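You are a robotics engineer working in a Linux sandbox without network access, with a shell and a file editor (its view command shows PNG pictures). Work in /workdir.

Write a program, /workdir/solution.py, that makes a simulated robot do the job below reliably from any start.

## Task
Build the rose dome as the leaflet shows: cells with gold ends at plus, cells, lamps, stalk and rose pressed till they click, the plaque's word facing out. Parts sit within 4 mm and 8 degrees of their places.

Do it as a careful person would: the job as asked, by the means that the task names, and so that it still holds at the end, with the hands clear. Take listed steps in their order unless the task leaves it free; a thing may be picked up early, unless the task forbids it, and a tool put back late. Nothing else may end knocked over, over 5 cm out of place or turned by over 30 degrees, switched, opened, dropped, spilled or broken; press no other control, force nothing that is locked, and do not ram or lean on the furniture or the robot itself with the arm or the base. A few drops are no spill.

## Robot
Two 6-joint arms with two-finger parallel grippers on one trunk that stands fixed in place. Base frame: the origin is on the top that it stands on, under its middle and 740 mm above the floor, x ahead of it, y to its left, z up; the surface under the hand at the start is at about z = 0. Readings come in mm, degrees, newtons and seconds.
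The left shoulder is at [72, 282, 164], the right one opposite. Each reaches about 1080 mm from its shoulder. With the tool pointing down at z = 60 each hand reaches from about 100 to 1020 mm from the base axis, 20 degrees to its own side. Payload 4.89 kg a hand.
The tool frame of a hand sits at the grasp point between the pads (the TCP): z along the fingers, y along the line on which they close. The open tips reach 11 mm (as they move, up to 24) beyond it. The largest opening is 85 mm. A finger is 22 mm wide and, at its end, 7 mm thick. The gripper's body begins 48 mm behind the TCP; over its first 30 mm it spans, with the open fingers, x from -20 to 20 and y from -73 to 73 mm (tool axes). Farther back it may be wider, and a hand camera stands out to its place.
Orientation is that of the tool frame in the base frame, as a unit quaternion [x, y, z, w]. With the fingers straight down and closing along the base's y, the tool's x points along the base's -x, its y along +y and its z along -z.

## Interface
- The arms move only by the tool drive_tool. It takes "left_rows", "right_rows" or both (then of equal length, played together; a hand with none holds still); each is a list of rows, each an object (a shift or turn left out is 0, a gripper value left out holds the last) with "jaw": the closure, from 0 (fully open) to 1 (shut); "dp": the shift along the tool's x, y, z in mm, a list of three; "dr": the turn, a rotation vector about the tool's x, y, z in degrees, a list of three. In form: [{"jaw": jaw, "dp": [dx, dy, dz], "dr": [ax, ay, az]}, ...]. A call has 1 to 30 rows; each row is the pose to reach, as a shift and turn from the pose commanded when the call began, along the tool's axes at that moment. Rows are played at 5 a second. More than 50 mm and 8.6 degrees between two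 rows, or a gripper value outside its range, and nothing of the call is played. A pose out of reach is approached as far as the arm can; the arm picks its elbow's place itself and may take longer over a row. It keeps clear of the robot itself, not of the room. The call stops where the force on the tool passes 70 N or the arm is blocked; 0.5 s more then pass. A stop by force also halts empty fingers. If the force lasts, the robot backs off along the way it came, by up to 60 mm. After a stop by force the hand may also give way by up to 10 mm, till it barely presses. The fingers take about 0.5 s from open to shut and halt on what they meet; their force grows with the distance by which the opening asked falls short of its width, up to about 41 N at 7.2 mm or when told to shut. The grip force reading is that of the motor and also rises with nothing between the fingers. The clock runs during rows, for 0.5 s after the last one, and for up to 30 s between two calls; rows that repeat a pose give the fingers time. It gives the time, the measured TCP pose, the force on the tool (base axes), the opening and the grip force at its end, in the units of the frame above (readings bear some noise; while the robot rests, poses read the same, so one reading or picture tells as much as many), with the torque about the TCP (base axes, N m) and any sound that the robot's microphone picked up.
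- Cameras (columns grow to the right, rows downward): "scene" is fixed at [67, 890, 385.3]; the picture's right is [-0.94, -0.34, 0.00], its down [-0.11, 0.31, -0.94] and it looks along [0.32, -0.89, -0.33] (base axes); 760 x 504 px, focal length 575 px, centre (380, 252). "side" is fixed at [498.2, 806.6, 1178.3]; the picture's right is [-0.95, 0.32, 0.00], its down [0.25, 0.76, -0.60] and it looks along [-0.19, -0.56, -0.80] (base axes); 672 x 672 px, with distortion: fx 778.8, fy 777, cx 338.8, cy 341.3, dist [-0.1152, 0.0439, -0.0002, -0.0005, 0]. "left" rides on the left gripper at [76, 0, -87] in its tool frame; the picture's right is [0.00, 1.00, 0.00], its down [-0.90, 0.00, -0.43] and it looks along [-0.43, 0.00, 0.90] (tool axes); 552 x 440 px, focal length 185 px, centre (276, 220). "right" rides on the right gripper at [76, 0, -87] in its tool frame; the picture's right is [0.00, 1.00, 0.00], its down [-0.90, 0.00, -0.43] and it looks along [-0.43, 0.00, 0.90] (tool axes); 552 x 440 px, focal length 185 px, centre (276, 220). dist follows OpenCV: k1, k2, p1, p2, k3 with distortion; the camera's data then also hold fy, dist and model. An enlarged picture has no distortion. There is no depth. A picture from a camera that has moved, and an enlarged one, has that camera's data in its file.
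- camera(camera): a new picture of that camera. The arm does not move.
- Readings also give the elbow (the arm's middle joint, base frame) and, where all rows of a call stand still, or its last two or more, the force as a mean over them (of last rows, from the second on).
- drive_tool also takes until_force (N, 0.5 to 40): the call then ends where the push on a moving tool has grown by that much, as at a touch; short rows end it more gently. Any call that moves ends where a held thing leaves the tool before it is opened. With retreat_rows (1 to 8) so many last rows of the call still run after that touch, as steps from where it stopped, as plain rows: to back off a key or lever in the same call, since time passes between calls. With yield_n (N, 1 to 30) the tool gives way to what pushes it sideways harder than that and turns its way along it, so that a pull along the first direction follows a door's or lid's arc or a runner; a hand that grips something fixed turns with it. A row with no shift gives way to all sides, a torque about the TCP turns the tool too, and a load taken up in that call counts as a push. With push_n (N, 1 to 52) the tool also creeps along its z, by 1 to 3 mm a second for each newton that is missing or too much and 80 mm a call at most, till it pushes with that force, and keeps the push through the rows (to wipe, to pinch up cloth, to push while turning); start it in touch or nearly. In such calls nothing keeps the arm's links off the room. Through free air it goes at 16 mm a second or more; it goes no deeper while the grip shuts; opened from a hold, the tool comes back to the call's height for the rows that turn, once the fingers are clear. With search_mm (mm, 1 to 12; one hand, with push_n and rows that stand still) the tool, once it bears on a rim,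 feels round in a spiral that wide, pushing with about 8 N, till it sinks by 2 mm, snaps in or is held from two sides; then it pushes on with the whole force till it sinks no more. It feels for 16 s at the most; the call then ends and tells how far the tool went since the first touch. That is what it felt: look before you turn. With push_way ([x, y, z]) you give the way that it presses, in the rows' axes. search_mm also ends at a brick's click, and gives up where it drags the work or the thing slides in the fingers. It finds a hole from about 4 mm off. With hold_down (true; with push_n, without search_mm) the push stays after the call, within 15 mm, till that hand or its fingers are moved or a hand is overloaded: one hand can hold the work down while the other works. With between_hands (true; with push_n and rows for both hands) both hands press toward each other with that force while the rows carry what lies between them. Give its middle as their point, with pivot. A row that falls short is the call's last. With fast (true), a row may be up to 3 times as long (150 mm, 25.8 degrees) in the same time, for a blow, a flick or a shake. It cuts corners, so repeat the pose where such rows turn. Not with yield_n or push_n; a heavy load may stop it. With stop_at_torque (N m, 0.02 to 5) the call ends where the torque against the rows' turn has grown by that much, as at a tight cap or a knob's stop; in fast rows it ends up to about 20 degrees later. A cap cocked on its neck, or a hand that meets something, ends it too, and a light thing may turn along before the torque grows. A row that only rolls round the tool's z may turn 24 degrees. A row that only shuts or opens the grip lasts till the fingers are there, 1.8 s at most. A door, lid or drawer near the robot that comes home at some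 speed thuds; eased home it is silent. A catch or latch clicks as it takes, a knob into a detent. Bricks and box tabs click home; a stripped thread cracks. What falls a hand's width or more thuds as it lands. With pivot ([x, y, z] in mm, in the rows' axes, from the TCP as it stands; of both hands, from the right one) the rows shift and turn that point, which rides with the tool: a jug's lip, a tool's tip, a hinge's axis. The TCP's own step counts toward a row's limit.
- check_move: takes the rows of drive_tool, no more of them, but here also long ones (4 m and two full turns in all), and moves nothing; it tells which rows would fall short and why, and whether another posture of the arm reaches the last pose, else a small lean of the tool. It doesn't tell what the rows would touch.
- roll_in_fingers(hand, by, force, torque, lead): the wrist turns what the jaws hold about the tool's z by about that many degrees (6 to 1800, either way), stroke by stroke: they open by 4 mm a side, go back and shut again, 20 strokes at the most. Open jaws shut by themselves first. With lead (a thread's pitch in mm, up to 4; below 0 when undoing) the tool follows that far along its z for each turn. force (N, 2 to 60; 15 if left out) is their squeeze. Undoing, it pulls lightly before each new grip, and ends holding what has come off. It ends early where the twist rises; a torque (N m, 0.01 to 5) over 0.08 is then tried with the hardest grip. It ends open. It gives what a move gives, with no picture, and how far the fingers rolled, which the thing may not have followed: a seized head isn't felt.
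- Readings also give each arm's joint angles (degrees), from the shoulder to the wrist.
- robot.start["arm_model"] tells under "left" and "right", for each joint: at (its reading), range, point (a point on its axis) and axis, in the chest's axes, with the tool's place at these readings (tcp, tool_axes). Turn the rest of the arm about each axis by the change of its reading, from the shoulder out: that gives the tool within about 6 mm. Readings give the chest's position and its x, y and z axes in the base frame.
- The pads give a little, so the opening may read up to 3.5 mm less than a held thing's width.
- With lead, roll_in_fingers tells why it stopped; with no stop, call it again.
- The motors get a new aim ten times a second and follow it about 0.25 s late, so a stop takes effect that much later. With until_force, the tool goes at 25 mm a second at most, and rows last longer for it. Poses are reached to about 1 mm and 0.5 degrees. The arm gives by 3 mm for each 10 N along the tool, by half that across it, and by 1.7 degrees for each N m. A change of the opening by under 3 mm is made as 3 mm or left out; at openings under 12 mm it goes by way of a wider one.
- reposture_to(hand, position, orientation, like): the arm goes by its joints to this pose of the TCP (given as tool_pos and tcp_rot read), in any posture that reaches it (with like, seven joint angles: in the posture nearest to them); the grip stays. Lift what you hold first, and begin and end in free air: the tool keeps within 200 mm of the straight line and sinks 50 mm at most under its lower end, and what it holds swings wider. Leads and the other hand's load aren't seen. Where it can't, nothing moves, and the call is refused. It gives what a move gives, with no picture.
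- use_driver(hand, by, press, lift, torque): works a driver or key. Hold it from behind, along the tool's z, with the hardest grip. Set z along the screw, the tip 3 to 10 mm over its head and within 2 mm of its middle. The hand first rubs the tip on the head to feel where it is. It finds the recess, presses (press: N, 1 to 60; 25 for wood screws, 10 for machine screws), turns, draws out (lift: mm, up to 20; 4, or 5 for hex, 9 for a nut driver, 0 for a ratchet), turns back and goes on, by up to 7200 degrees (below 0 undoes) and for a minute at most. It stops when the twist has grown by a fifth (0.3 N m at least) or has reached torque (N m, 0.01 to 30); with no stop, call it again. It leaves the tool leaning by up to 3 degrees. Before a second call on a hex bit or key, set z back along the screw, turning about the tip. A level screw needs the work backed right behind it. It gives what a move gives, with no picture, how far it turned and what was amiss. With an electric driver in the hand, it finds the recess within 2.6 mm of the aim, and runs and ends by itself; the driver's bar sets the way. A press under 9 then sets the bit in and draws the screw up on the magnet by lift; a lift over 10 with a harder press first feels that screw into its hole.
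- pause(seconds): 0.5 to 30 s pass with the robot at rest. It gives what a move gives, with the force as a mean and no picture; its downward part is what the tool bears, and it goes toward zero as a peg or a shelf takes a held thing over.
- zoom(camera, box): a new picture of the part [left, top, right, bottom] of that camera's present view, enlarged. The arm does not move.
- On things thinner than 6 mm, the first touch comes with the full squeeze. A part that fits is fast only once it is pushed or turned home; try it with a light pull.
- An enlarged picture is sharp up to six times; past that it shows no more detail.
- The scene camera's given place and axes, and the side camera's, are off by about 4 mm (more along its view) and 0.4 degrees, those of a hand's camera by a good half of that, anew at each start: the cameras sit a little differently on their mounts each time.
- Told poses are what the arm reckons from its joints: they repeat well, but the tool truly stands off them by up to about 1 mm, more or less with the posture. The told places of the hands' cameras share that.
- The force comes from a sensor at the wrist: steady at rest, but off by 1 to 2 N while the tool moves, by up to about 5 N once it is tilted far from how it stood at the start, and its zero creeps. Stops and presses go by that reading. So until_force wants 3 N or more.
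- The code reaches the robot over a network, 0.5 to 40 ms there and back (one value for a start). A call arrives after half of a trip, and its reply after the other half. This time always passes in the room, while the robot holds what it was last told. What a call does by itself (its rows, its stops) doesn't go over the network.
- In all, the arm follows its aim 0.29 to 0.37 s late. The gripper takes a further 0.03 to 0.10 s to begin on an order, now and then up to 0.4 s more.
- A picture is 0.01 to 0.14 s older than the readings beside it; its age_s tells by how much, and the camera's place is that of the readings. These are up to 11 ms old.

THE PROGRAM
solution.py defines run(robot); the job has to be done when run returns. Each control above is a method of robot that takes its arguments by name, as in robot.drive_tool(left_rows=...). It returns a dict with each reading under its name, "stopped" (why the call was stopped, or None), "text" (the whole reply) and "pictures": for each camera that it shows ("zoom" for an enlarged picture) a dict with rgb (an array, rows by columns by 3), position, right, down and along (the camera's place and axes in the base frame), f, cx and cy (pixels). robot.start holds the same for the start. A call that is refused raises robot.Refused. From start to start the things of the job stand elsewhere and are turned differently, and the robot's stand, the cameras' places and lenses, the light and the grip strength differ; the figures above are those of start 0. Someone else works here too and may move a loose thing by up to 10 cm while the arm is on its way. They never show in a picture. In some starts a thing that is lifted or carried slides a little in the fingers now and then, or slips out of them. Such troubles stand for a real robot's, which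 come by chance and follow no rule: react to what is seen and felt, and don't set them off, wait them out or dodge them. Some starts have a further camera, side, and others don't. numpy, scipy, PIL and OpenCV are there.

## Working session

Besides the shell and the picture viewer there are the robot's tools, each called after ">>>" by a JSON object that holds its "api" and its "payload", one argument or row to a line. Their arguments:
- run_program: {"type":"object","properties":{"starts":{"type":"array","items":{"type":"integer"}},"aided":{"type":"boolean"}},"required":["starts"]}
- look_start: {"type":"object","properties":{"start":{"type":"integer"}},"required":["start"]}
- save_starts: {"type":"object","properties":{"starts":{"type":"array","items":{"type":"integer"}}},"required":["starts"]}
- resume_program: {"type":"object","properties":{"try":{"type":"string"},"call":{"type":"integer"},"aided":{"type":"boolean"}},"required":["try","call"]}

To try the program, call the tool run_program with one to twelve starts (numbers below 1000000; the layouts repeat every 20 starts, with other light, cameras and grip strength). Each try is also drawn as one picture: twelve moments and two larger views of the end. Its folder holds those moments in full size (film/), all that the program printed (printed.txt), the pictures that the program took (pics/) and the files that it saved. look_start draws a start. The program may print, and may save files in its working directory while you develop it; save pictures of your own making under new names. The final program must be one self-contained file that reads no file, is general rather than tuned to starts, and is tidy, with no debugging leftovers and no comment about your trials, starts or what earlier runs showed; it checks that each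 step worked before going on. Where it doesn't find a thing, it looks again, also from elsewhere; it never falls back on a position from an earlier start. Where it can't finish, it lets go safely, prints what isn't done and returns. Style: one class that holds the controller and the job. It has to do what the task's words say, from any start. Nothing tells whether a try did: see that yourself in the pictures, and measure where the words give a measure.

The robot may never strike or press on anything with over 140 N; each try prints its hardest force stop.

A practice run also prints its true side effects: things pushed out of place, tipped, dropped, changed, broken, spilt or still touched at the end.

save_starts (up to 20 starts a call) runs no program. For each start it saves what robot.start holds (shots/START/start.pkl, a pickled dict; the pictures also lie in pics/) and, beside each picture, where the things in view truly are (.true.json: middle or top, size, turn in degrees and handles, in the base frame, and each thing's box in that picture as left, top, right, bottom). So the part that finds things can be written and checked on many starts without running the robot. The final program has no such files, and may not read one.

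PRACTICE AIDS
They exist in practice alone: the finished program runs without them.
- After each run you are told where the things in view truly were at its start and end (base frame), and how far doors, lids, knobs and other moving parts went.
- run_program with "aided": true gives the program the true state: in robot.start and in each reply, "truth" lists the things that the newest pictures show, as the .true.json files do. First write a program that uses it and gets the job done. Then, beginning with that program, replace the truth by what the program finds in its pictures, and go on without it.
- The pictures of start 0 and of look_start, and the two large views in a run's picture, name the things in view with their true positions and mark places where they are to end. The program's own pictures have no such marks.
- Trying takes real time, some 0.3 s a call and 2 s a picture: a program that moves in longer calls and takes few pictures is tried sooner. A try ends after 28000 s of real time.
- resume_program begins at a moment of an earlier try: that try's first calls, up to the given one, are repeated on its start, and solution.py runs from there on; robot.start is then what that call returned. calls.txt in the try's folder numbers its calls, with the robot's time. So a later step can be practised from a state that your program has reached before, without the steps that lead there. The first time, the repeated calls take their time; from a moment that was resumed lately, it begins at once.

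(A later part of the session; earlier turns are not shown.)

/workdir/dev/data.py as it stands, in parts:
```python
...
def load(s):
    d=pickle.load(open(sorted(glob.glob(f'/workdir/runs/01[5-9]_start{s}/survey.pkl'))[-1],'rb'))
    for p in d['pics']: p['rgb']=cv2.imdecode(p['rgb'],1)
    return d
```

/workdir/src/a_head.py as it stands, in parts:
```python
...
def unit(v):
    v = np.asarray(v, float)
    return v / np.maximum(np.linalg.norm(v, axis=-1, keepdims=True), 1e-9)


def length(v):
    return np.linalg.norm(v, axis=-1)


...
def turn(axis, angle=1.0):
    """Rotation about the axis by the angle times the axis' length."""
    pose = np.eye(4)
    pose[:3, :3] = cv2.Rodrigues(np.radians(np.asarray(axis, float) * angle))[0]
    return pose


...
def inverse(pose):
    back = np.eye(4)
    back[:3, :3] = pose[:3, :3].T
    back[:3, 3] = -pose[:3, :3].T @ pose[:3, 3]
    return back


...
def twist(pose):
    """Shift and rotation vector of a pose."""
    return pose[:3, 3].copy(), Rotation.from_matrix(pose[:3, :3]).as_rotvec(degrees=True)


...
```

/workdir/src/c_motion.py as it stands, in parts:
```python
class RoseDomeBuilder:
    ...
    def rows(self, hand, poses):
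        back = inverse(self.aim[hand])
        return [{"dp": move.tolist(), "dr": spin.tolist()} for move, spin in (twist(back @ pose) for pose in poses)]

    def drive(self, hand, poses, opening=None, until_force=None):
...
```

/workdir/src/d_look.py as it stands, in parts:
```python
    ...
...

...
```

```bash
        lens = self.lens[hand]
        size = np.array(lens["rgb"].shape[1::-1])
        half = size * np.clip(half * lens["f"] / size[1], 1 / 12, 1 / 2)
        middle = np.clip(np.multiply(middle, lens["f"]) + (lens["cx"], lens["cy"]), half, size - half)
        corner = np.round(middle - half)
        box = np.concatenate([corner, np.minimum(corner + np.round(2 * half), size)])
        return self.robot.zoom(camera=hand, box=box.astype(int).tolist())["pictures"]["zoom"]

    def view_of(self, hand, picture, hiding=()):
        """The picture as a view, with the fingers and the hiding things masked out."""
        tool = camera_pose(picture) @ inverse(self.mount[hand])
        covered = [place(tool, piece) for piece in finger_solids(self.width(hand))]
        covered += [place(thing.pose, shape.points) for thing in hiding if thing.kind is not DOME
                    for shape in thing.kind.shapes if shape.colour]
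        view = make_view(picture, self.gains[hand], camera_pose(picture) @ self.mount_error[hand], covered)
        view.tool = tool
        return view

    def look(self, hand, point, size, hiding=()):
        seen = place(inverse(self.measured(hand) @ self.mount[hand]), point)
        return self.view_of(hand, self.zoom(hand, seen[:2] / seen[2], size / 2 / seen[2]), hiding)

    def assembly(self, hand):
        """What hides parts of the base: the parts on it and the one in the hand."""
        parts = [SimpleNamespace(kind=part.kind, pose=self.base.pose @ part.seat) for part in self.fitted]
        held = self.held[hand]
        return parts + ([SimpleNamespace(kind=held.kind, pose=self.measured(hand) @ held.grip)] if held else [])

    def stand_off(self, hand, point, distance, elevation, azimuths):
        """Takes the camera to the first of the places that it can reach; returns that azimuth."""
        for azimuth in azimuths:
            pose = tool_down((0, 0, 0), azimuth, max(0, 72 - elevation))
            way = np.cos(np.radians(elevation)) * heading(azimuth) - np.sin(np.radians(elevation)) * Z
            pose = shift(point - distance * way - place(pose @ self.mount[hand])) @ pose
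            opening = None if self.held[hand] else WIDEST
            if self.free(hand, pose, opening or self.width(hand)) and self.travel(hand, pose, opening):
                return azimuth
        return None

    def look_around(self, hand, point, size, elevations, apart=70, first=0, hiding=()):
        """Views of the point, one for each elevation; those of one elevation lie at least that far apart."""
        views, taken = [], []
        usual = bearing(point - self.arm[hand].foot) + first
        for elevation in elevations:
            azimuths = [usual + turned for turned in sorted(range(-150, 181, 30), key=abs)
                        if all(level != elevation or abs(wrap(usual + turned - other)) >= apart for level, other in taken)]
            azimuth = self.stand_off(hand, point, max(180, 1.15 * size), elevation, azimuths)
            if azimuth is not None:
                taken.append((elevation, azimuth))
                views.append(self.look(hand, point, size, hiding))
        return views

    def overview(self, hand, spot=SURVEY_SPOTS[0]):
        """A sharp view of the hand's half of the table."""
        if not self.travel(hand, tool_down(np.multiply(spot, (1, SIDE[hand], 1))), None if self.held[hand] else WIDEST):
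            raise RuntimeError("the %s hand finds no way up to look" % hand)
        picture = stitched([self.zoom(hand, (across, up), 0.34) for across in (-0.42, 0.42) for up in (-0.85, -0.18)])
        self.gains[hand] = white_balance(picture["rgb"])
        return self.view_of(hand, picture, self.assembly(hand))

    def on_table(self, point):
        depth, along, _ = place(inverse(self.leaflet), point)
        return depth < (0 if abs(along) < LEAFLET.half[1] + 15 else LEAFLET.depth - 20)

    def update_things(self, hand, view):
        """Replaces what is known of the loose parts on the hand's half of the table by what the view shows."""
        board = self.boards[hand]
        board.pose = fit(board.kind, board.pose, [view], ON_TABLE)[0]
        self.find_base(view)
        own = lambda point: SIDE[hand] * point[1] > -40
        pool = [thing for thing in self.loose if not own(spot_of(thing))]
        self.loose = []
        for kind in PARTS:
            count = self.wanted[kind.name] - sum(held is not None and held.kind is kind for held in self.held.values())
            found = detect(kind, [view], lambda point: own(point) and self.on_table(point)) if count else []
            for thing in found:
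                spot = spot_of(thing)
                doubts = sum(name == kind.name and length(point - spot) < 20 for name, point in self.mistaken)
                doubts += any(distance_to(other, spot[None])[0] < -1 for other in self.loose + [self.base] if other)
                thing.score *= 0.6 ** doubts
            known = sorted(found + [thing for thing in pool if thing.kind is kind], key=lambda thing: -thing.score)
            self.loose += [thing for thing in known if thing.score > 0.25][:count]

    def find_base(self, view):
        """Follows the base where the view shows it away from its known place."""
        if self.base:
            pose, support, _ = fit(BASE, self.base.pose, [view], ON_TABLE)
            if support > 0.45 and length(place(pose) - place(self.base.pose)) < 5:
                return
        found = detect(BASE, [view], self.on_table)
        if found and found[0].score > 0.35:
            self.base = found[0]

    def survey(self, hand, spot=SURVEY_SPOTS[0]):
        self.park(OTHER[hand])
        self.update_things(hand, self.overview(hand, spot))

    def take_stock(self):
        """The first look at the table: leaflet, boards, base and parts."""
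        views = {hand: self.overview(hand) for hand in HANDS}
        self.leaflet = locate(LEAFLET, views.values(), np.arange(400, 700, 6), np.arange(-250, 250, 6))
        for hand, view in views.items():
            pose = locate(BOARDS[hand], [view], np.arange(200, 500, 6), SIDE[hand] * np.arange(100, 500, 6))
            self.boards[hand] = SimpleNamespace(kind=BOARDS[hand], pose=pose)
            self.update_things(hand, view)
        for spot, hand in itertools.product(SURVEY_SPOTS[1:], HANDS):
            if self.base is None:
                self.survey(hand, spot)
        if self.base is None:
            raise RuntimeError("the base is not to be seen")

    def calibrate(self, hand):
        """Learns how the hand's camera truly sits from views of the base; returns those views."""
        for spot in SURVEY_SPOTS:
            self.park(OTHER[hand])
            views = self.look_around(hand, place(self.base.pose, BASE.spot), 232, (90, 90, 60, 60), apart=140, first=90)
            pose, support, error = fit(BASE, self.base.pose, views, ON_TABLE, (8, 5, 3, 2, 1.5, 1.2, 1.2), CAMERA_PLAY)
            if len(views) > 1 and support > 0.72:
                self.base.pose, self.mount_error[hand] = pose, self.mount_error[hand] @ error
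                return views
            self.survey(hand, spot)
        raise RuntimeError("the %s camera gets no clear view of the base" % hand)

    def plus_end(self, view, bay):
        """Tells by the marks' cross bars to which side of the base's x the bay's plus lies."""
        bars = [brightness(view, self.base.pose, cuboid((12.8 * side,), bay + np.array([-3.6, -2.8, 2.8, 3.6]), (6.5,))).mean()
                for side in (1, -1)]
        return 1 if bars[0] > bars[1] else -1

    def examine(self, hand, thing):
        """Measures the thing's pose from close by; tells whether it is there."""
        kind, spot = thing.kind, spot_of(thing)
        middle = place(thing.pose, (kind.skin.min(0) + kind.skin.max(0)) / 2)
        size = 1.3 * np.ptp(kind.skin, axis=0).max() + 25
        views = self.look_around(hand, middle, size, (90, 50, 50))
        if len(views) < 2:
            return False
        poses = [thing.pose] + [other.pose for other in detect(kind, views, lambda point: length(point - spot) < 25)]
        pose, support, _ = max((fit(kind, pose, views, kind.spread) for pose in poses), key=lambda result: result[1])
        if support < 0.5:
            self.mistaken.append((kind.name, spot))
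            return False
        thing.pose = frame(place(pose), pose[:3, 2], -Z if abs(pose[2, 2]) < 0.9 else X) if kind.round else pose
        return True

    def face_word_out(self, hand, plaque):
        """Turns the plaque's frame so that its word faces -y."""
        letters = cuboid(np.linspace(-19, 19, 60), (0,), np.linspace(11, 17, 5))
        marks = {}
        for spin in sorted(EITHER_WAY, key=lambda spin: -(plaque.pose @ turn(Z, spin))[0, 1]):
            pose = plaque.pose @ turn(Z, spin)
            azimuths = [bearing(pose[:3, 1]) + aside for aside in (0, 20, -20, 40, -40, 55, -55)]
            if any(self.stand_off(hand, spot_of(plaque), 180, elevation, azimuths) is not None for elevation in (45, 58, 68)):
                view = self.look(hand, spot_of(plaque), 80)
                pose = fit(PLAQUE, pose, [view], (1, 1, 1, 1, 1, 1))[0]
                marks[spin] = brightness(view, pose, letters - Y).std()
                if marks[spin] > WORD_CONTRAST:
                    break
        if not marks:
            raise RuntimeError("neither face of the plaque can be seen")
        spin = max(EITHER_WAY, key=lambda spin: marks.get(spin, WORD_CONTRAST))
        plaque.pose = plaque.pose @ turn(Z, spin)

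EOF
cat > src/e_job.py <<'EOF'
    # ------------------------------------------------------------ planning

    def in_reach(self, hand, options):
        """The options, the cheapest first, whose poses the arm can go through."""
        refused = []
        for option in sorted(options, key=lambda option: option.price):
            wrist = place(drawn_back(option.tool, 200))
            if sum(length(wrist - other) < 25 for other in refused) < 2 and len(refused) < 16:
                if self.route(hand, option.poses[0], option.opening, option.poses[1:]):
                    yield option
                else:
                    refused.append(wrist)

    def effort(self, hand, tool):
        return angle_between(tool[:3, 2], -Z) / 40 + abs(self.roll_of(hand, tool)) / 200

    def grasps(self, hand, thing):
        """The ways to take the thing where it lies."""
        kind, options = thing.kind, []
        for (price, grip), spin in itertools.product(kind.grips, kind.spins):
            tool = thing.pose @ turn(Z, spin) @ grip
            poses = [drawn_back(tool, APPROACH), tool, raised(tool, LIFT)]
            if tool[2, 2] > -0.35 or not all(self.arm_clear(hand, pose, kind.width + 12, ignore=thing) for pose in poses):
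                continue
            price += self.effort(hand, tool) + 3 * sum(
                length(np.concatenate(twist(inverse(tool) @ other))) < 12 for other in self.failed_grasps)
            for play, narrow in ((12, 0), (7, 0.5), (4, 1.5)):
                gap = self.clearance(moved_spheres(tool, finger_spheres(kind.width + play)), ignore=thing)
                if gap > -2.5:
                    options.append(SimpleNamespace(price=price + narrow + 2 * max(0, 0.5 - gap), tool=tool, poses=poses,
                                                   opening=kind.width + play, grip=inverse(turn(Z, spin) @ grip)))
                if gap > 0.5:
                    break
        return options

    def seatings(self, hand, kind, grip, seat, spins):
        """The ways to bring a part that is held in this grip to the seat."""
        options = []
        for spin in spins:
            tool = seat @ turn(Z, spin) @ inverse(grip)
            poses = [raised(tool, kind.hover), tool, drawn_back(tool, APPROACH)]
            if (angle_between(tool[:3, 2], -Z) < kind.steepest
                    and all(self.arm_clear(hand, pose, kind.release, margin=1.0) for pose in poses)):
                gap = self.clearance(moved_spheres(tool, finger_spheres(kind.release)), ignore=self.base)
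                if gap > -2:
                    options.append(SimpleNamespace(price=self.effort(hand, tool) + max(0, 0.5 - gap), tool=tool, poses=poses,
                                                   opening=kind.release, spin=spin))
        return options

    def seating(self, hand, kind, grip, seat):
        return next(self.in_reach(hand, self.seatings(hand, kind, grip, self.base.pose @ seat, kind.spins)), None)

    def direct_grasp(self, hand, thing, seat):
        """A grasp with which the part can be taken straight to its seat, or None."""
        kind, options = thing.kind, []
        for grasp in sorted(self.grasps(hand, thing), key=lambda grasp: grasp.price)[:60]:
            ways = self.seatings(hand, kind, grasp.grip, self.base.pose @ seat, kind.spins[::2] if kind.round else kind.spins)
            if ways:
                grasp.price += min(way.price for way in ways)
                options.append(grasp)
        return next((grasp for grasp in self.in_reach(hand, options) if self.seating(hand, kind, grasp.grip, seat)), None)

    # ------------------------------------------------------------ handling a part

    def pick(self, hand, thing, grasp):
        """Takes the thing and lifts it, checking that it is still there and then that it is held."""
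        kind = thing.kind
        if not self.travel(hand, grasp.poses[0], grasp.opening):
            raise RuntimeError("there is no way to the " + kind.name)
        view = self.look(hand, spot_of(thing), 1.3 * np.ptp(kind.skin, axis=0).max() + 25)
        pose, support, _ = fit(kind, thing.pose, [view], (1.5, 1.5, 0.3, 0.5, 0.5, 2), (4, 2, 1.2))
        if support < 0.35 or length(place(pose, kind.spot) - spot_of(thing)) > 3.5:
            raise RuntimeError("the %s is no longer where it was" % kind.name)
        tool = pose @ inverse(grasp.grip)
        self.failed_grasps.append(grasp.tool)
        if not self.move(hand, drawn_back(tool, 18), step=5, until_force=5):
            self.move(hand, tool, step=2, until_force=4)
        short = length(place(tool) - place(self.aim[hand]))
        if short > 2.5:
            raise RuntimeError("the fingers met something on their way to the " + kind.name)
        grip = inverse(self.measured(hand)) @ pose
        self.set_opening(hand, kind.squeeze)
        if not max(0.6, kind.width - 3.5) < self.width(hand) < kind.width + 4:
            raise RuntimeError("the fingers did not close on the " + kind.name)
        self.failed_grasps.pop()
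        self.loose = [other for other in self.loose if other is not thing]
        self.held[hand] = SimpleNamespace(kind=kind, grip=centred(grip, grasp.grip))
        self.move(hand, raised(self.aim[hand], LIFT), step=6)

    def check_grip(self, hand, view):
        """Measures how the part sits in the fingers."""
        held = self.held[hand]
        if self.width(hand) < max(0.6, held.kind.width - 4.5):
            raise RuntimeError("the %s slipped out of the fingers" % held.kind.name)
        view.camera = inverse(view.tool) @ view.camera
        held.grip = fit(held.kind, held.grip, [view], IN_FINGERS, (6, 4, 2, 1.2))[0]

    def aim_at_base(self, hand):
        """Measures the held part and the base from where the hand stands."""
        held = self.held[hand]
        size = 1.3 * np.ptp(held.kind.skin, axis=0).max() + 25
        self.check_grip(hand, self.look(hand, place(self.measured(hand) @ held.grip, held.kind.skin.mean(0)), size))
        view = self.look(hand, place(self.base.pose, BASE.spot), 190, self.assembly(hand))
        pose, support, _ = fit(BASE, self.base.pose, [view], (2, 2, 0.2, 0.1, 0.1, 1.5), (5, 3, 2, 1.2))
        if support < 0.4:
            return False
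        self.base.pose = pose
        return True

    def insert(self, hand, seat):
        """Brings the held part to the seat, feels it in, and presses it home."""
        held = self.held[hand]
        kind = held.kind
        for spot in SURVEY_SPOTS:
            way = self.seating(hand, kind, held.grip, seat)
            if way is None or not self.travel(hand, way.poses[0]):
                raise RuntimeError("the %s can't be brought to its place as it is held" % kind.name)
            if self.aim_at_base(hand):
                break
            self.survey(hand, spot)
        else:
            raise RuntimeError("the base is not to be seen")
        for aside in SEARCH:
            goal = shift(self.base.pose[:3, :3] @ aside) @ self.base.pose @ seat @ turn(Z, way.spin) @ inverse(held.grip)
            above = max(kind.entry + 3, self.aim[hand][2, 3] - goal[2, 3])
            self.move(hand, raised(goal, above), step=5)
            if not self.move(hand, raised(goal, kind.entry + 3), step=5, until_force=4):
                self.move(hand, raised(goal, -3), step=1.2, until_force=9 if kind.clicks else 4)
            if self.press_home(hand, kind, goal):
                return
            self.move(hand, raised(self.aim[hand], 6), step=3)
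            self.aim_at_base(hand)
        raise RuntimeError("the %s does not go into its place" % kind.name)

    def press_home(self, hand, kind, goal):
        """Presses on where the part is past the rim; tells whether it went home."""
        height = lambda: self.measured(hand)[2, 3] - goal[2, 3]
        force = lambda: self.reply[hand + "_contact_force"][2]
        if not kind.clicks:
            return height() < 2
        while self.clicks == self.held[hand].clicks:
            if force() > (HARDEST_PRESS if height() < kind.entry - 2.5 else 11) or height() < -4:
                self.move(hand, raised(self.aim[hand], self.measured(hand)[2, 3] - self.aim[hand][2, 3]), step=3)
                return False
            self.move(hand, raised(self.aim[hand], -2), step=1)
        return True

    def let_go(self, hand, opening):
        """Eases off, opens the fingers and draws them back."""
        self.move(hand, raised(self.aim[hand], max(0, self.reply[hand + "_contact_force"][2] - 2) / STIFFNESS), step=3)
        self.set_opening(hand, opening)
        self.held[hand] = None
        self.move(hand, drawn_back(self.aim[hand], APPROACH), step=8)

    # ------------------------------------------------------------ the job

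    def find(self, kind, attempt):
        """Looks for a loose part of this kind, also from elsewhere; returns it with the hands, the nearer first."""
        for spot in SURVEY_SPOTS:
            known = [thing for thing in self.loose if thing.kind is kind]
            hands = sorted(HANDS, key=lambda hand: -SIDE[hand] * spot_of(known[0])[1]) if known else HANDS
            for hand in hands:
                self.survey(hand, spot)
                found = [thing for thing in self.loose if thing.kind is kind]
                if found and (hand == hands[1] or SIDE[hand] * spot_of(found[attempt % len(found)])[1] > -40):
                    thing = found[attempt % len(found)]
                    return thing, sorted(HANDS, key=lambda hand: -SIDE[hand] * spot_of(thing)[1])
        raise RuntimeError("no %s is to be seen" % kind.name)

    def try_part(self, kind, seat, attempt):
        thing, hands = self.find(kind, attempt)
        for hand in hands:
            self.park(OTHER[hand])
            if not self.examine(hand, thing):
                raise RuntimeError("the %s is not where it seemed to be" % kind.name)
            if kind is PLAQUE:
                self.face_word_out(hand, thing)
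            grasp = self.direct_grasp(hand, thing, seat)
            if grasp:
                self.pick(hand, thing, grasp)
                self.held[hand].clicks = self.clicks
                self.insert(hand, seat)
                self.fitted.append(SimpleNamespace(kind=kind, seat=seat))
                self.wanted[kind.name] -= 1
                self.let_go(hand, kind.release)
                return
        raise RuntimeError("the %s can't be taken as it lies" % kind.name)

    def recover(self):
        for hand in HANDS:
            if self.held[hand] and self.width(hand) > max(0.6, self.held[hand].kind.width - 4.5):
                raise SystemExit("holding")
            self.held[hand] = None
            if self.aim[hand][2, 3] < 200:
                self.set_opening(hand, min(WIDEST, self.width(hand) + 8))
                self.move(hand, raised(self.aim[hand], LIFT), step=8)

    def fit_part(self, kind, seat):
        for attempt in range(ATTEMPTS):
            try:
                return self.try_part(kind, seat, attempt)
            except RuntimeError as trouble:
                print(trouble)
                self.recover()
        raise RuntimeError("the %s could not be fitted" % kind.name)

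    def build(self):
        self.take_stock()
        self.calibrate("right")
        view = self.calibrate("left")[0]
        steps = [(CELL, frame((0, bay, 13.5), self.plus_end(view, bay) * X, -Z)) for bay in BAYS]
        steps += [(DECK, shift(0, 0, 24)), (LAMP, shift(SOCKETS[0], 0, 20)), (LAMP, shift(SOCKETS[2], 0, 20)),
                  (STALK, shift(0, 0, 20)), (COLLAR, shift(0, 0, 54.5)), (ROSE, shift(0, 0, 85.5)),
                  (PLAQUE, shift(0, -86, 6)), (DOME, shift(0, 0, 24))]
        for kind, seat in steps:
            self.fit_part(kind, seat)
        for hand in HANDS:
            self.park(hand)

EOF
python3 - <<'EOF'
p='/workdir/src/b_parts.py';s=open(p).read()
s=s.rstrip()+'''

SURVEY_SPOTS = ((340, 270, 450), (400, 120, 420), (400, 400, 420))
CAMERA_PLAY = (1.6, 1.6, 3.2, 0.25, 0.25, 0.25)
IN_FINGERS = (2, 0.3, 2, 1, 5, 1)
APPROACH, LIFT = 45, 40
STIFFNESS, HARDEST_PRESS = 2.7, 48
WORD_CONTRAST = 0.15
ATTEMPTS = 5
SEARCH = [np.zeros(3)] * 2 + [1.5 * heading(angle) for angle in range(30, 360, 60)]


def spot_of(thing):
    return place(thing.pose, thing.kind.spot)


def distance_to(thing, points):
    """How far the points are from the thing's hull; below zero inside it."""
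    local, hull = place(inverse(thing.pose), points)[:, None], thing.kind.hull
    aside = abs(local[..., :2] - hull[:, :2]) - hull[:, 2:4]
    out = length(np.maximum(aside, 0)) + np.minimum(aside.max(-1), 0) - hull[:, 4]
    over = np.maximum(hull[:, 5] - local[..., 2], local[..., 2] - hull[:, 6])
    return np.where((out > 0) & (over > 0), np.hypot(out, over), np.maximum(out, over)).min(1)


def centred(grip, planned):
    """The grip as the closing pads leave it: as planned across them, as it was along them."""
    move = place(grip) - place(planned)
    return shift(move * (1, 0, 1)) @ planned

'''
open(p,'w').write(s)
p='/workdir/src/a_head.py';s=open(p).read()
s=s.replace('SIDE = {"left": 1, "right": -1}\n','SIDE = {"left": 1, "right": -1}\nOTHER = {"left": "right", "right": "left"}\n')
open(p,'w').write(s)
EOF
cat > src/z_run.py <<'EOF'

def run(robot):
    RoseDomeBuilder(robot).build()
EOF
cat > dev/x_debug.py <<'EOF'

# ======== development only ========
import time as _time, pickle as _pickle, traceback as _tb
np.set_printoptions(precision=1, suppress=True, linewidth=200)
_LOG = open("log.txt", "w")
def log(*a):
    print(*[round(float(x), 2) if isinstance(x, (float, np.floating)) else x for x in a], file=_LOG, flush=True)
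TAGS = {"base": "dome base", "cell": "battery cell", "lamp": "lamp plug", "deck": "moss deck", "stalk": "rose stalk", "collar": "rose leaf collar", "rose": "velvet rose head", "plaque": "brass plaque", "dome": "clear dome"}
CENTRE = {"base": (0, -13.5, 15), "cell": (0, 0, 0), "lamp": (0, 0, 14.5), "deck": (0, 0, 9), "stalk": (0, 0, 38), "collar": (0, 0, 8.5), "rose": (0, 0, 26.5), "plaque": (0, 0, 14), "dome": (0, 0, 80)}
_STATE = SimpleNamespace(truth=[], n=0, b=None, tag="", depth=0)
class Spy:
    def __init__(s, robot): s._r = robot; s.start = robot.start; s.Refused = robot.Refused
    def __getattr__(s, name):
        f = getattr(s._r, name)
        def g(**k):
            r = f(**k); _STATE.n += 1
            if r.get("truth"): _STATE.truth = r["truth"]
            if name == "drive_tool":
                h = "left" if "left_rows" in k else "right"
                if _STATE.depth or r["stopped"] or r.get("heard"):
                    log("    #%d" % _STATE.n, h[0], np.array(r[h + "_tool_pos"]), "F", np.array(r[h + "_contact_force"]), "w", r[h + "_width"], r[h + "_finger_force"], r.get("heard") or "", "TOUCH" if "lies on the row" in (r["stopped"] or "") else (r["stopped"] or "")[:150])
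            if name == "check_move" and "every row is in reach" not in r["text"]: log("    check:", r["text"][:170].replace("\n", " "))
            return r
        return g
def versus(kind, pose):
    c = place(pose, CENTRE.get(kind.name, (0, 0, 0)))
    T = [t for t in _STATE.truth if t["name"] == TAGS.get(kind.name)]
    tilt = angle_between(pose[:3, 2], Z)
    if not T: return "%s tilt %.1f" % (c, tilt)
    t = min(T, key=lambda t: length(np.array(t["centre"]) - c))
    yaw = "" if kind.round else " dyaw %.1f" % wrap(bearing(pose[:3, 0]) - t["yaw"], 180 if kind in (DECK, COLLAR) else 360)
    return "%s err %s tilt %.1f/%s%s" % (c, c - t["centre"], tilt, t["tilt"], yaw)
_make_view, _fit = make_view, fit
def make_view(picture, *a):
    v = _make_view(picture, *a); v.rgb = picture["rgb"]; return v
def draw(name, kind, pose, views):
    ims = []
    for v in views:
        im = v.rgb.copy(); im[v.free == 0] = im[v.free == 0] * 0.75 + (0, 0, 50)
        for sh, pt, px, n in contour(kind, pose, v):
            for q in px: cv2.circle(im, tuple(np.round(q * 8).astype(int).tolist()), 9, (255, 0, 255), -1, cv2.LINE_AA, 3)
        ims.append(cv2.copyMakeBorder(im, 0, max(0, 450 - im.shape[0]), 0, 0, 0)[:450])
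    cv2.imwrite("v%04d_%s_%s.jpg" % (_STATE.n, name, kind.name), np.hstack(ims)[..., ::-1])
def fit(kind, seed, views, *a, **k):
    import sys
    out = _fit(kind, seed, views, *a, **k)
    who = sys._getframe(1).f_code.co_name
    if who == "<genexpr>": who = sys._getframe(2).f_code.co_name
    if who in vars(RoseDomeBuilder) and who not in ("update_things", "find_base"):
        pose, move = out[0], twist(inverse(seed) @ out[0])
        if who == "check_grip":
            move = (place(pose, kind.spot) - place(seed, kind.spot), twist(pose @ inverse(seed))[1]); pose = views[0].tool @ pose
        log("  #%d" % _STATE.n, who, kind.name, "sup", out[1], "moved", move[0], move[1], versus(kind, pose))
        draw(who, kind, out[0], views)
        if KEEP and who in KEEP:
            _pickle.dump(dict(kind=kind.name, seed=seed, pose=out[0], truth=_STATE.truth, views=[dict(rgb=cv2.imencode(".png", v.rgb)[1], free=cv2.imencode(".png", v.free)[1], camera=v.camera, f=v.f, centre=v.centre, tool=v.tool) for v in views], gains=_STATE.b.gains, widths={h: _STATE.b.width(h) for h in HANDS}), open("k%04d_%s_%s.pkl" % (_STATE.n, who, kind.name), "wb"))
    return out
KEEP = ("check_grip", "aim_at_base", "pick", "face_word_out", "examine", "confirm")
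def _wrap(name, loud=False, show=lambda r: ""):
    if not hasattr(RoseDomeBuilder, name): return
    f = getattr(RoseDomeBuilder, name)
    def g(self, *a, **k):
        log("#%d t%.0f r%.0f" % (_STATE.n, self.reply["time"], _time.time() - _STATE.t0), name, *[x if isinstance(x, (str, int)) else getattr(getattr(x, "kind", x), "name", "") for x in a])
        _STATE.depth += loud
        try:
            r = f(self, *a, **k)
        except RuntimeError as e:
            log("  !!", name, e); raise
        finally:
            _STATE.depth -= loud
        if show(r): log("  ->", show(r))
        return r
    setattr(RoseDomeBuilder, name, g)
for _n in ("calibrate", "try_part", "recover", "set_down", "re_lay"): _wrap(_n)
for _n in ("pick", "insert", "let_go"): _wrap(_n, True)
_wrap("direct_grasp", show=lambda g: g and "price %.1f open %s tilt %.0f az %.0f" % (g.price, g.opening, angle_between(g.tool[:3, 2], -Z), bearing(-g.tool[:3, 0])))
_wrap("update_things", show=lambda r: " ".join("%s%s%.2f" % (t.kind.name, np.round(spot_of(t)).astype(int), t.score) for t in _STATE.b.loose))
_press = RoseDomeBuilder.press_home
def _p(self, hand, kind, goal):
    h0 = self.measured(hand)[2, 3] - goal[2, 3]; r = _press(self, hand, kind, goal)
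    log("  press", kind.name, "touch", h0, "end", self.measured(hand)[2, 3] - goal[2, 3], "off", place(self.measured(hand))[:2] - place(goal)[:2], r); return r
RoseDomeBuilder.press_home = _p
def run(robot):
    _STATE.t0 = _time.time(); _STATE.truth = robot.start.get("truth") or []
    b = _STATE.b = RoseDomeBuilder(Spy(robot))
    try: b.build()
    except BaseException:
        log(_tb.format_exc()); print(_tb.format_exc()[-300:])
    log("END #%d t%.0f r%.0f cpu%.0f" % (_STATE.n, b.reply["time"], _time.time() - _STATE.t0, _time.process_time()))
EOF
cat > mk.sh <<'EOF'
#!/bin/bash
# mk.sh [debug-file ...]
cd /workdir/src; cat a_head.py b_vision.py b_parts.py c_motion.py d_look.py e_job.py z_run.py > ../solution.py; cd ..
for f in "$@"; do cat dev/$f >> solution.py; done
python3 -c "import ast;ast.parse(open('/workdir/solution.py').read())" && wc -l solution.py
EOF
chmod +x mk.sh; ./mk.sh x_debug.py; cd /tmp && python3 -c "exec(open('/workdir/solution.py').read())"; python3 -m pyflakes /workdir/solution.py 2>&1 | head
```

```text
1259 solution.py
python3.13: No module named pyflakes
```

>>> {"api": "run_program", "payload": {
  "starts": [7],
  "aided": true
}}

```text
start 7: the program ran to its end; ended at 333 s after 325 calls; force stops 0; side effects: none; picture: runs/018_start7/film.png
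truly, at the start (base frame, mm): dome base middle [306.0, 0.0, 15.0], turned 58.0 degrees; moss deck middle [489.0, 360.0, 17.0], turned 158.0 degrees; rose leaf collar middle [310.0, -313.0, 17.0], turned -112.0 degrees; brass plaque middle [249.0, -309.0, 22.0], turned -90.0 degrees; clear dome middle [440.0, -249.0, 88.0], turned -109.0 degrees; battery cell middle [251.0, 335.0, 15.0], turned -90.0 degrees; battery cell middle [251.0, 245.0, 15.0], turned -90.0 degrees; lamp plug middle [312.0, 202.0, 15.0], turned -164.0 degrees; lamp plug middle [512.0, 214.0, 15.0], turned -105.0 degrees; rose stalk middle [329.0, -195.0, 48.0], turned -90.0 degrees; velvet rose head middle [217.0, -189.0, 35.0], turned 111.0 degrees; rose dome leaflet middle [635.0, 5.0, 133.0], turned -90.0 degrees; rose dome parts board middle [360.0, 290.0, 10.0], turned -90.0 degrees; rose dome trimmings board middle [354.0, -270.0, 11.0], turned -90.0 degrees
truly, at the end (base frame, mm): dome base middle [306.0, 0.0, 15.0], turned 58.0 degrees; moss deck middle [489.0, 360.0, 17.0], turned 158.0 degrees; rose leaf collar middle [310.0, -313.0, 17.0], turned -112.0 degrees; brass plaque middle [249.0, -309.0, 22.0], turned -90.0 degrees; clear dome middle [440.0, -249.0, 88.0], turned -109.0 degrees; battery cell middle [251.0, 335.0, 15.0], turned -90.0 degrees; battery cell middle [251.0, 245.0, 15.0], turned -90.0 degrees; lamp plug middle [312.0, 202.0, 15.0], turned -164.0 degrees; lamp plug middle [512.0, 214.0, 15.0], turned -105.0 degrees; rose stalk middle [329.0, -195.0, 48.0], turned -90.0 degrees; velvet rose head middle [217.0, -189.0, 35.0], turned 111.0 degrees; rose dome parts board middle [360.0, 290.0, 10.0], turned -90.0 degrees; rose dome leaflet middle [635.0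, 5.0, 133.0], turned -90.0 degrees
the cell can't be taken as it lies
the cell can't be taken as it lies
the cell can't be taken as it lies
the cell can't be taken as it lies
the cell can't be taken as it lies
in run
    try: b.build()
         ~~~~~~~^^
  File "solution.py", line 1164, in build
    self.fit_part(kind, seat)
    ~~~~~~~~~~~~~^^^^^^^^^^^^
  File "solution.py", line 1153, in fit_part
    raise RuntimeError("the %s could not be fitted" % kind.name)
RuntimeError: the cell could not be fitted
```

```bash
cd /workdir/runs/018_start7; head -60 log.txt | cut -c1-260; tail -1 log.txt; ls
```

```text
#12 t8 r9 update_things left 
  -> deck[489 361  15]0.93 cell[250 252  13]0.78 cell[250 344  13]0.76 stalk[252 338  44]0.61 lamp[311 203  11]0.73 lamp[514 213  12]0.73
#12 t8 r11 update_things right 
  -> dome[ 440 -245  161]0.63 deck[489 361  15]0.93 rose[ 215 -184   38]0.88 collar[ 310 -310   15]0.90 cell[250 252  13]0.78 cell[250 344  13]0.76 stalk[ 330 -189   44]0.80 lamp[311 203  11]0.73 lamp[514 213  12]0.73 plaque[ 248 -306   27]0.95
#12 t8 r13 calibrate right
  #27 calibrate base sup 0.9 moved [-4.7 -4.  -0.2] [0.  0.  0.1] [305.8   0.6  15.3] err [-0.2  0.6  0.3] tilt 0.0/0 dyaw -0.4
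#27 t39 r32 calibrate left
  #41 calibrate base sup 0.91 moved [-0.1  0.6  0.4] [ 0. -0. -0.] [305.2   0.9  15.7] err [-0.8  0.9  0.7] tilt 0.0/0 dyaw -0.5
#41 t67 r49 try_part cell  0
#47 t72 r53 update_things left 
  -> dome[ 440 -245  161]0.63 deck[489 361  13]0.94 rose[ 215 -184   38]0.88 collar[ 310 -310   15]0.90 cell[251 253  12]0.93 cell[251 344  12]0.81 stalk[ 330 -189   44]0.80 lamp[311 205  11]0.80 lamp[512 215  11]0.76 plaque[ 248 -306   27]0.95
    check: left hand would fall short: row 11, 12 (row 11: the arm would meet the robot's body; short by 3.0 mm and 2.0 degrees; no clear posture reaches the last pose from here; it
    check: left hand would fall short: row 14, 15, 16 (row 14: the arm would meet the robot's body; short by 4.0 mm and 0.0 degrees; no clear posture reaches the last pose from here
    check: left hand would fall short: row 15, 16 (row 15: the arm would meet the robot's body; short by 34.0 mm and 0.0 degrees; no clear posture reaches the last pose from here; i
  #60 examine cell sup 0.83 moved [-4.  -0.3  0.1] [-0.  -1.1 -5.4] [250.7 245.8  16.1] err [-0.3  0.8  1.1] tilt 91.3/11
  #60 examine cell sup 0.83 moved [-0. -0. -0.] [ -0.    0.2 -14.4] [250.7 245.8  16.1] err [-0.3  0.8  1.1] tilt 91.2/11
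#60 t87 r65 direct_grasp left cell 
    check: left hand would fall short: row 15, 16, 17, 18 (row 15: joint 6 at its end (1 is at the shoulder); short by 3.0 mm and 99.0 degrees; another posture of the arm reaches th
    check: left hand would fall short: row 14, 15, 16, 17, 18 (row 14: joint 6 at its end (1 is at the shoulder); short by 6.0 mm and 91.0 degrees; another posture of the arm reache
    check: left hand would fall short: row 13, 14, 15, 16, 17, 18 (row 13: joint 6 at its end (1 is at the shoulder); short by 3.0 mm and 99.0 degrees; another posture of the arm re
    check: left hand would fall short: row 13, 14, 15, 16, 17, 18 (row 13: joint 6 at its end (1 is at the shoulder); short by 2.0 mm and 127.0 degrees; another posture of the arm r
    check: left hand would fall short: row 13, 14, 15, 16, 17, 18 (row 13: joint 6 at its end (1 is at the shoulder); short by 2.0 mm and 120.0 degrees; another posture of the arm r
    check: left hand would fall short: row 12, 13, 14, 15, 16, 17, 18 (row 12: joint 6 at its end (1 is at the shoulder); short by 2.0 mm and 120.0 degrees; another posture of the a
    check: left hand would fall short: row 13, 14, 15, 16, 17, 18 (row 13: joint 6 at its end (1 is at the shoulder); short by 1.0 mm and 133.0 degrees; another posture of the arm r
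    check: left hand would fall short: row 13, 14, 15, 16, 17, 18 (row 13: joint 6 at its end (1 is at the shoulder); short by 2.0 mm and 125.0 degrees; another posture of the arm r
    check: left hand would fall short: row 12, 13, 14, 15, 16, 17, 18 (row 12: joint 6 at its end (1 is at the shoulder); short by 1.0 mm and 132.0 degrees; another posture of the a
    check: left hand would fall short: row 15, 16, 17, 18 (row 15: joint 6 at its end (1 is at the shoulder); short by 3.0 mm and 99.0 degrees; another posture of the arm reaches th
    check: left hand would fall short: row 14, 15, 16, 17, 18 (row 14: joint 6 at its end (1 is at the shoulder); short by 6.0 mm and 91.0 degrees; another posture of the arm reache
    check: left hand would fall short: row 13, 14, 15, 16, 17, 18 (row 13: joint 6 at its end (1 is at the shoulder); short by 3.0 mm and 99.0 degrees; another posture of the arm re
    check: left hand would fall short: row 13, 14, 15, 16, 17, 18 (row 13: joint 6 at its end (1 is at the shoulder); short by 1.0 mm and 133.0 degrees; another posture of the arm r
    check: left hand would fall short: row 13, 14, 15, 16, 17, 18 (row 13: joint 6 at its end (1 is at the shoulder); short by 2.0 mm and 125.0 degrees; another posture of the arm r
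    check: left hand would fall short: row 12, 13, 14, 15, 16, 17, 18 (row 12: joint 6 at its end (1 is at the shoulder); short by 1.0 mm and 132.0 degrees; another posture of the a
    check: right hand would fall short: row 9, 10, 11, 12, 13, 14, 15 (row 9: the arm would meet the other arm; short by 1.0 mm and 6.0 degrees; no clear posture reaches the last po
    check: right hand would fall short: row 11, 12, 13, 14, 15, 16 (row 11: the arm would meet the other arm; short by 2.0 mm and 9.0 degrees; no clear posture reaches the last pose
    check: right hand would fall short: row 14, 15, 16 (row 14: the arm would meet the other arm; short by 34.0 mm and 0.0 degrees; no clear posture reaches the last pose from here;
  #92 examine cell sup 0.87 moved [0.7 0.9 0.4] [  0.1  -0.6 -15.6] [251.6 245.4  15.4] err [0.6 0.4 0.4] tilt 90.7/11
  #92 examine cell sup 0.85 moved [-0.  0. -0.] [ 0.  -0.2 -1.2] [251.6 245.5  15.6] err [0.6 0.5 0.6] tilt 90.5/11
#92 t111 r86 direct_grasp right cell 
    check: right hand would fall short: row 12, 13, 14, 15, 16, 17, 18 (row 12: joint 6 at its end (1 is at the shoulder); short by 1.0 mm and 93.0 degrees; another posture of the a
    check: right hand would fall short: row 11, 12, 13, 14, 15, 16, 17, 18 (row 11: joint 6 at its end (1 is at the shoulder); short by 1.0 mm and 108.0 degrees; another posture of 
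    check: right hand would fall short: row 11, 12, 13, 14, 15, 16, 17, 18 (row 11: joint 6 at its end (1 is at the shoulder); short by 2.0 mm and 100.0 degrees; another posture of 
    check: right hand would fall short: row 12, 13, 14, 15, 16, 17, 18 (row 12: joint 6 at its end (1 is at the shoulder); short by 2.0 mm and 98.0 degrees; another posture of the a
    check: right hand would fall short: row 11, 12, 13, 14, 15, 16, 17, 18 (row 11: joint 6 at its end (1 is at the shoulder); short by 2.0 mm and 105.0 degrees; another posture of 
    check: right hand would fall short: row 11, 12, 13, 14, 15, 16, 17, 18 (row 11: joint 6 at its end (1 is at the shoulder); short by 2.0 mm and 105.0 degrees; another posture of 
    check: right hand would fall short: row 9, 10, 11, 12, 13, 14, 15, 16, 17, 18 (row 9: the arm would meet the other arm; short by 1.0 mm and 3.0 degrees; no clear posture reaches
    check: right hand would fall short: row 10, 11, 12, 13, 14, 15, 16, 17, 18 (row 10: the arm would meet the other arm; short by 3.0 mm and 17.0 degrees; no clear posture reaches 
    check: right hand would fall short: row 11, 12, 13, 14, 15, 16, 17, 18 (row 11: joint 6 at its end (1 is at the shoulder); short by 0.0 mm and 90.0 degrees; no clear posture rea
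  !! try_part the cell can't be taken as it lies
#101 t111 r92 recover
#103 t116 r94 try_part cell  1
#112 t127 r102 update_things left 
  -> dome[ 440 -245  161]0.63 deck[489 361  12]0.93 rose[ 215 -184   38]0.88 collar[ 310 -310   15]0.90 cell[251 253  13]0.85 cell[251 344  13]0.79 stalk[ 330 -189   44]0.80 lamp[311 205  12]0.83 lamp[512 214  11]0.74 plaque[ 248 -306   27]0.95
    check: left hand would fall short: row 11, 12, 13, 14, 15 (row 11: the arm would meet the robot's body; short by 7.0 mm and 8.0 degrees; no clear posture reaches the last pose f
    check: left hand would fall short: row 13, 14, 15, 16 (row 13: the arm would meet the robot's body; short by 6.0 mm and 7.0 degrees; no clear posture reaches the last pose from 
    check: left hand would fall short: row 14, 15, 16 (row 14: the arm would meet the robot's body; short by 28.0 mm and 0.0 degrees; no clear posture reaches the last pose from her
    check: left hand would fall short: row 14 (row 14: the arm would meet the robot's body; short by 1.0 mm and 333.0 degrees; another posture of the arm reaches the last pose)
    check: left hand would fall short: row 13, 14, 15, 16 (row 13: joint 6 at its end (1 is at the shoulder); short by 1.0 mm and 65.0 degrees; another posture of the arm reaches th
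    check: left hand would fall short: row 13, 14, 15, 16 (row 13: joint 6 at its end (1 is at the shoulder); short by 2.0 mm and 44.0 degrees; another posture of the arm reaches th
  #127 examine cell sup 0.84 moved [-3.4 -0.3  0.7] [-0.1 -0.4 13. ] [250.8 335.8  15.9] err [-0.2  0.8  0.9] tilt 90.6/11
  #127 examine cell sup 0.84 moved [-0.  0. -0.] [  0.1  -0.  -23.1] [250.8 335.8  15.9] err [-0.2  0.8  0.9] tilt 90.8/11
END #325 t333 r279 cpu37
calls.txt
film
film.png
k0060_examine_cell.pkl
k0092_examine_cell.pkl
k0127_examine_cell.pkl
k0150_examine_cell.pkl
k0177_examine_cell.pkl
k0206_examine_cell.pkl
k0241_examine_cell.pkl
k0264_examine_cell.pkl
k0291_examine_cell.pkl
k0320_examine_cell.pkl
log.txt
pics
printed.txt
solution.py
v0027_calibrate_base.jpg
v0041_calibrate_base.jpg
v0060_examine_cell.jpg
v0092_examine_cell.jpg
v0127_examine_cell.jpg
v0150_examine_cell.jpg
v0177_examine_cell.jpg
v0206_examine_cell.jpg
v0241_examine_cell.jpg
v0264_examine_cell.jpg
v0291_examine_cell.jpg
v0320_examine_cell.jpg
```

```bash
cd /workdir; python3 - <<'EOF'
p='/workdir/src/c_motion.py';s=open(p).read()
s=s.replace('''        back = inverse(self.aim[hand])
        return [{"dp": move.tolist(), "dr": spin.tolist()} for move, spin in (twist(back @ pose) for pose in poses)]
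''','''        """The poses as rows whose turns run on smoothly, also past half a turn."""
        rows, last = [], np.zeros(3)
        for pose in poses:
            move, spin = twist(inverse(self.aim[hand]) @ pose)
            last = min((spin, spin - 360 * unit(spin)), key=lambda way: length(way - last))
            rows.append({"dp": move.tolist(), "dr": last.tolist()})
        return rows
''')
open(p,'w').write(s)
EOF
./mk.sh x_debug.py; python3 - <<'EOF'
import pickle,glob
d=pickle.load(open('/workdir/runs/017_start40/survey.pkl','rb'))
print(d['start']['arm_model']['left']['range'])
EOF
```

```text
1264 solution.py
[[-170.0, 170.0], [-95.0, 112.0], [0.0, 0.0], [2.0, 164.0], [-66.0, 273.0], [-170.0, 170.0], [-175.0, 175.0]]
```

>>> {"api": "run_program", "payload": {
  "starts": [7],
  "aided": true
}}

```text
start 7: the program ran to its end; ended at 311 s after 245 calls; force stops 0; side effects: none; picture: runs/019_start7/film.png
truly, at the start (base frame, mm): dome base middle [306.0, 0.0, 15.0], turned 58.0 degrees; moss deck middle [489.0, 360.0, 17.0], turned 158.0 degrees; rose leaf collar middle [310.0, -313.0, 17.0], turned -112.0 degrees; brass plaque middle [249.0, -309.0, 22.0], turned -90.0 degrees; clear dome middle [440.0, -249.0, 88.0], turned -109.0 degrees; battery cell middle [251.0, 335.0, 15.0], turned -90.0 degrees; battery cell middle [251.0, 245.0, 15.0], turned -90.0 degrees; lamp plug middle [312.0, 202.0, 15.0], turned -164.0 degrees; lamp plug middle [512.0, 214.0, 15.0], turned -105.0 degrees; rose stalk middle [329.0, -195.0, 48.0], turned -90.0 degrees; velvet rose head middle [217.0, -189.0, 35.0], turned 111.0 degrees; rose dome leaflet middle [635.0, 5.0, 133.0], turned -90.0 degrees; rose dome parts board middle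 [360.0, 290.0, 10.0], turned -90.0 degrees; rose dome trimmings board middle [354.0, -270.0, 11.0], turned -90.0 degrees
truly, at the end (base frame, mm): dome base middle [306.0, 0.0, 15.0], turned 58.0 degrees; moss deck middle [489.0, 360.0, 17.0], turned 158.0 degrees; rose leaf collar middle [310.0, -313.0, 17.0], turned -112.0 degrees; brass plaque middle [249.0, -309.0, 22.0], turned -90.0 degrees; clear dome middle [440.0, -249.0, 88.0], turned -109.0 degrees; battery cell middle [251.0, 335.0, 15.0], turned -90.0 degrees; battery cell middle [287.0, 23.0, 18.0], turned 55.0 degrees; lamp plug middle [312.0, 202.0, 15.0], turned -164.0 degrees; lamp plug middle [512.0, 214.0, 15.0], turned -105.0 degrees; rose stalk middle [329.0, -195.0, 48.0], turned -90.0 degrees; velvet rose head middle [217.0, -189.0, 35.0], turned 111.0 degrees; rose dome parts board middle [360.0, 290.0, 10.0], turned -90.0 degrees
the left hand was stopped: stopped in row 12 (left hand): the held thing left the tool; the commanded pose is now the measured one
the cell can't be taken as it lies
the cell can't be taken as it lies
the cell can't be taken as it lies
the cell can't be taken as it lies
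in run
    try: b.build()
         ~~~~~~~^^
  File "solution.py", line 1169, in build
    self.fit_part(kind, seat)
    ~~~~~~~~~~~~~^^^^^^^^^^^^
  File "solution.py", line 1158, in fit_part
    raise RuntimeError("the %s could not be fitted" % kind.name)
RuntimeError: the cell could not be fitted
```

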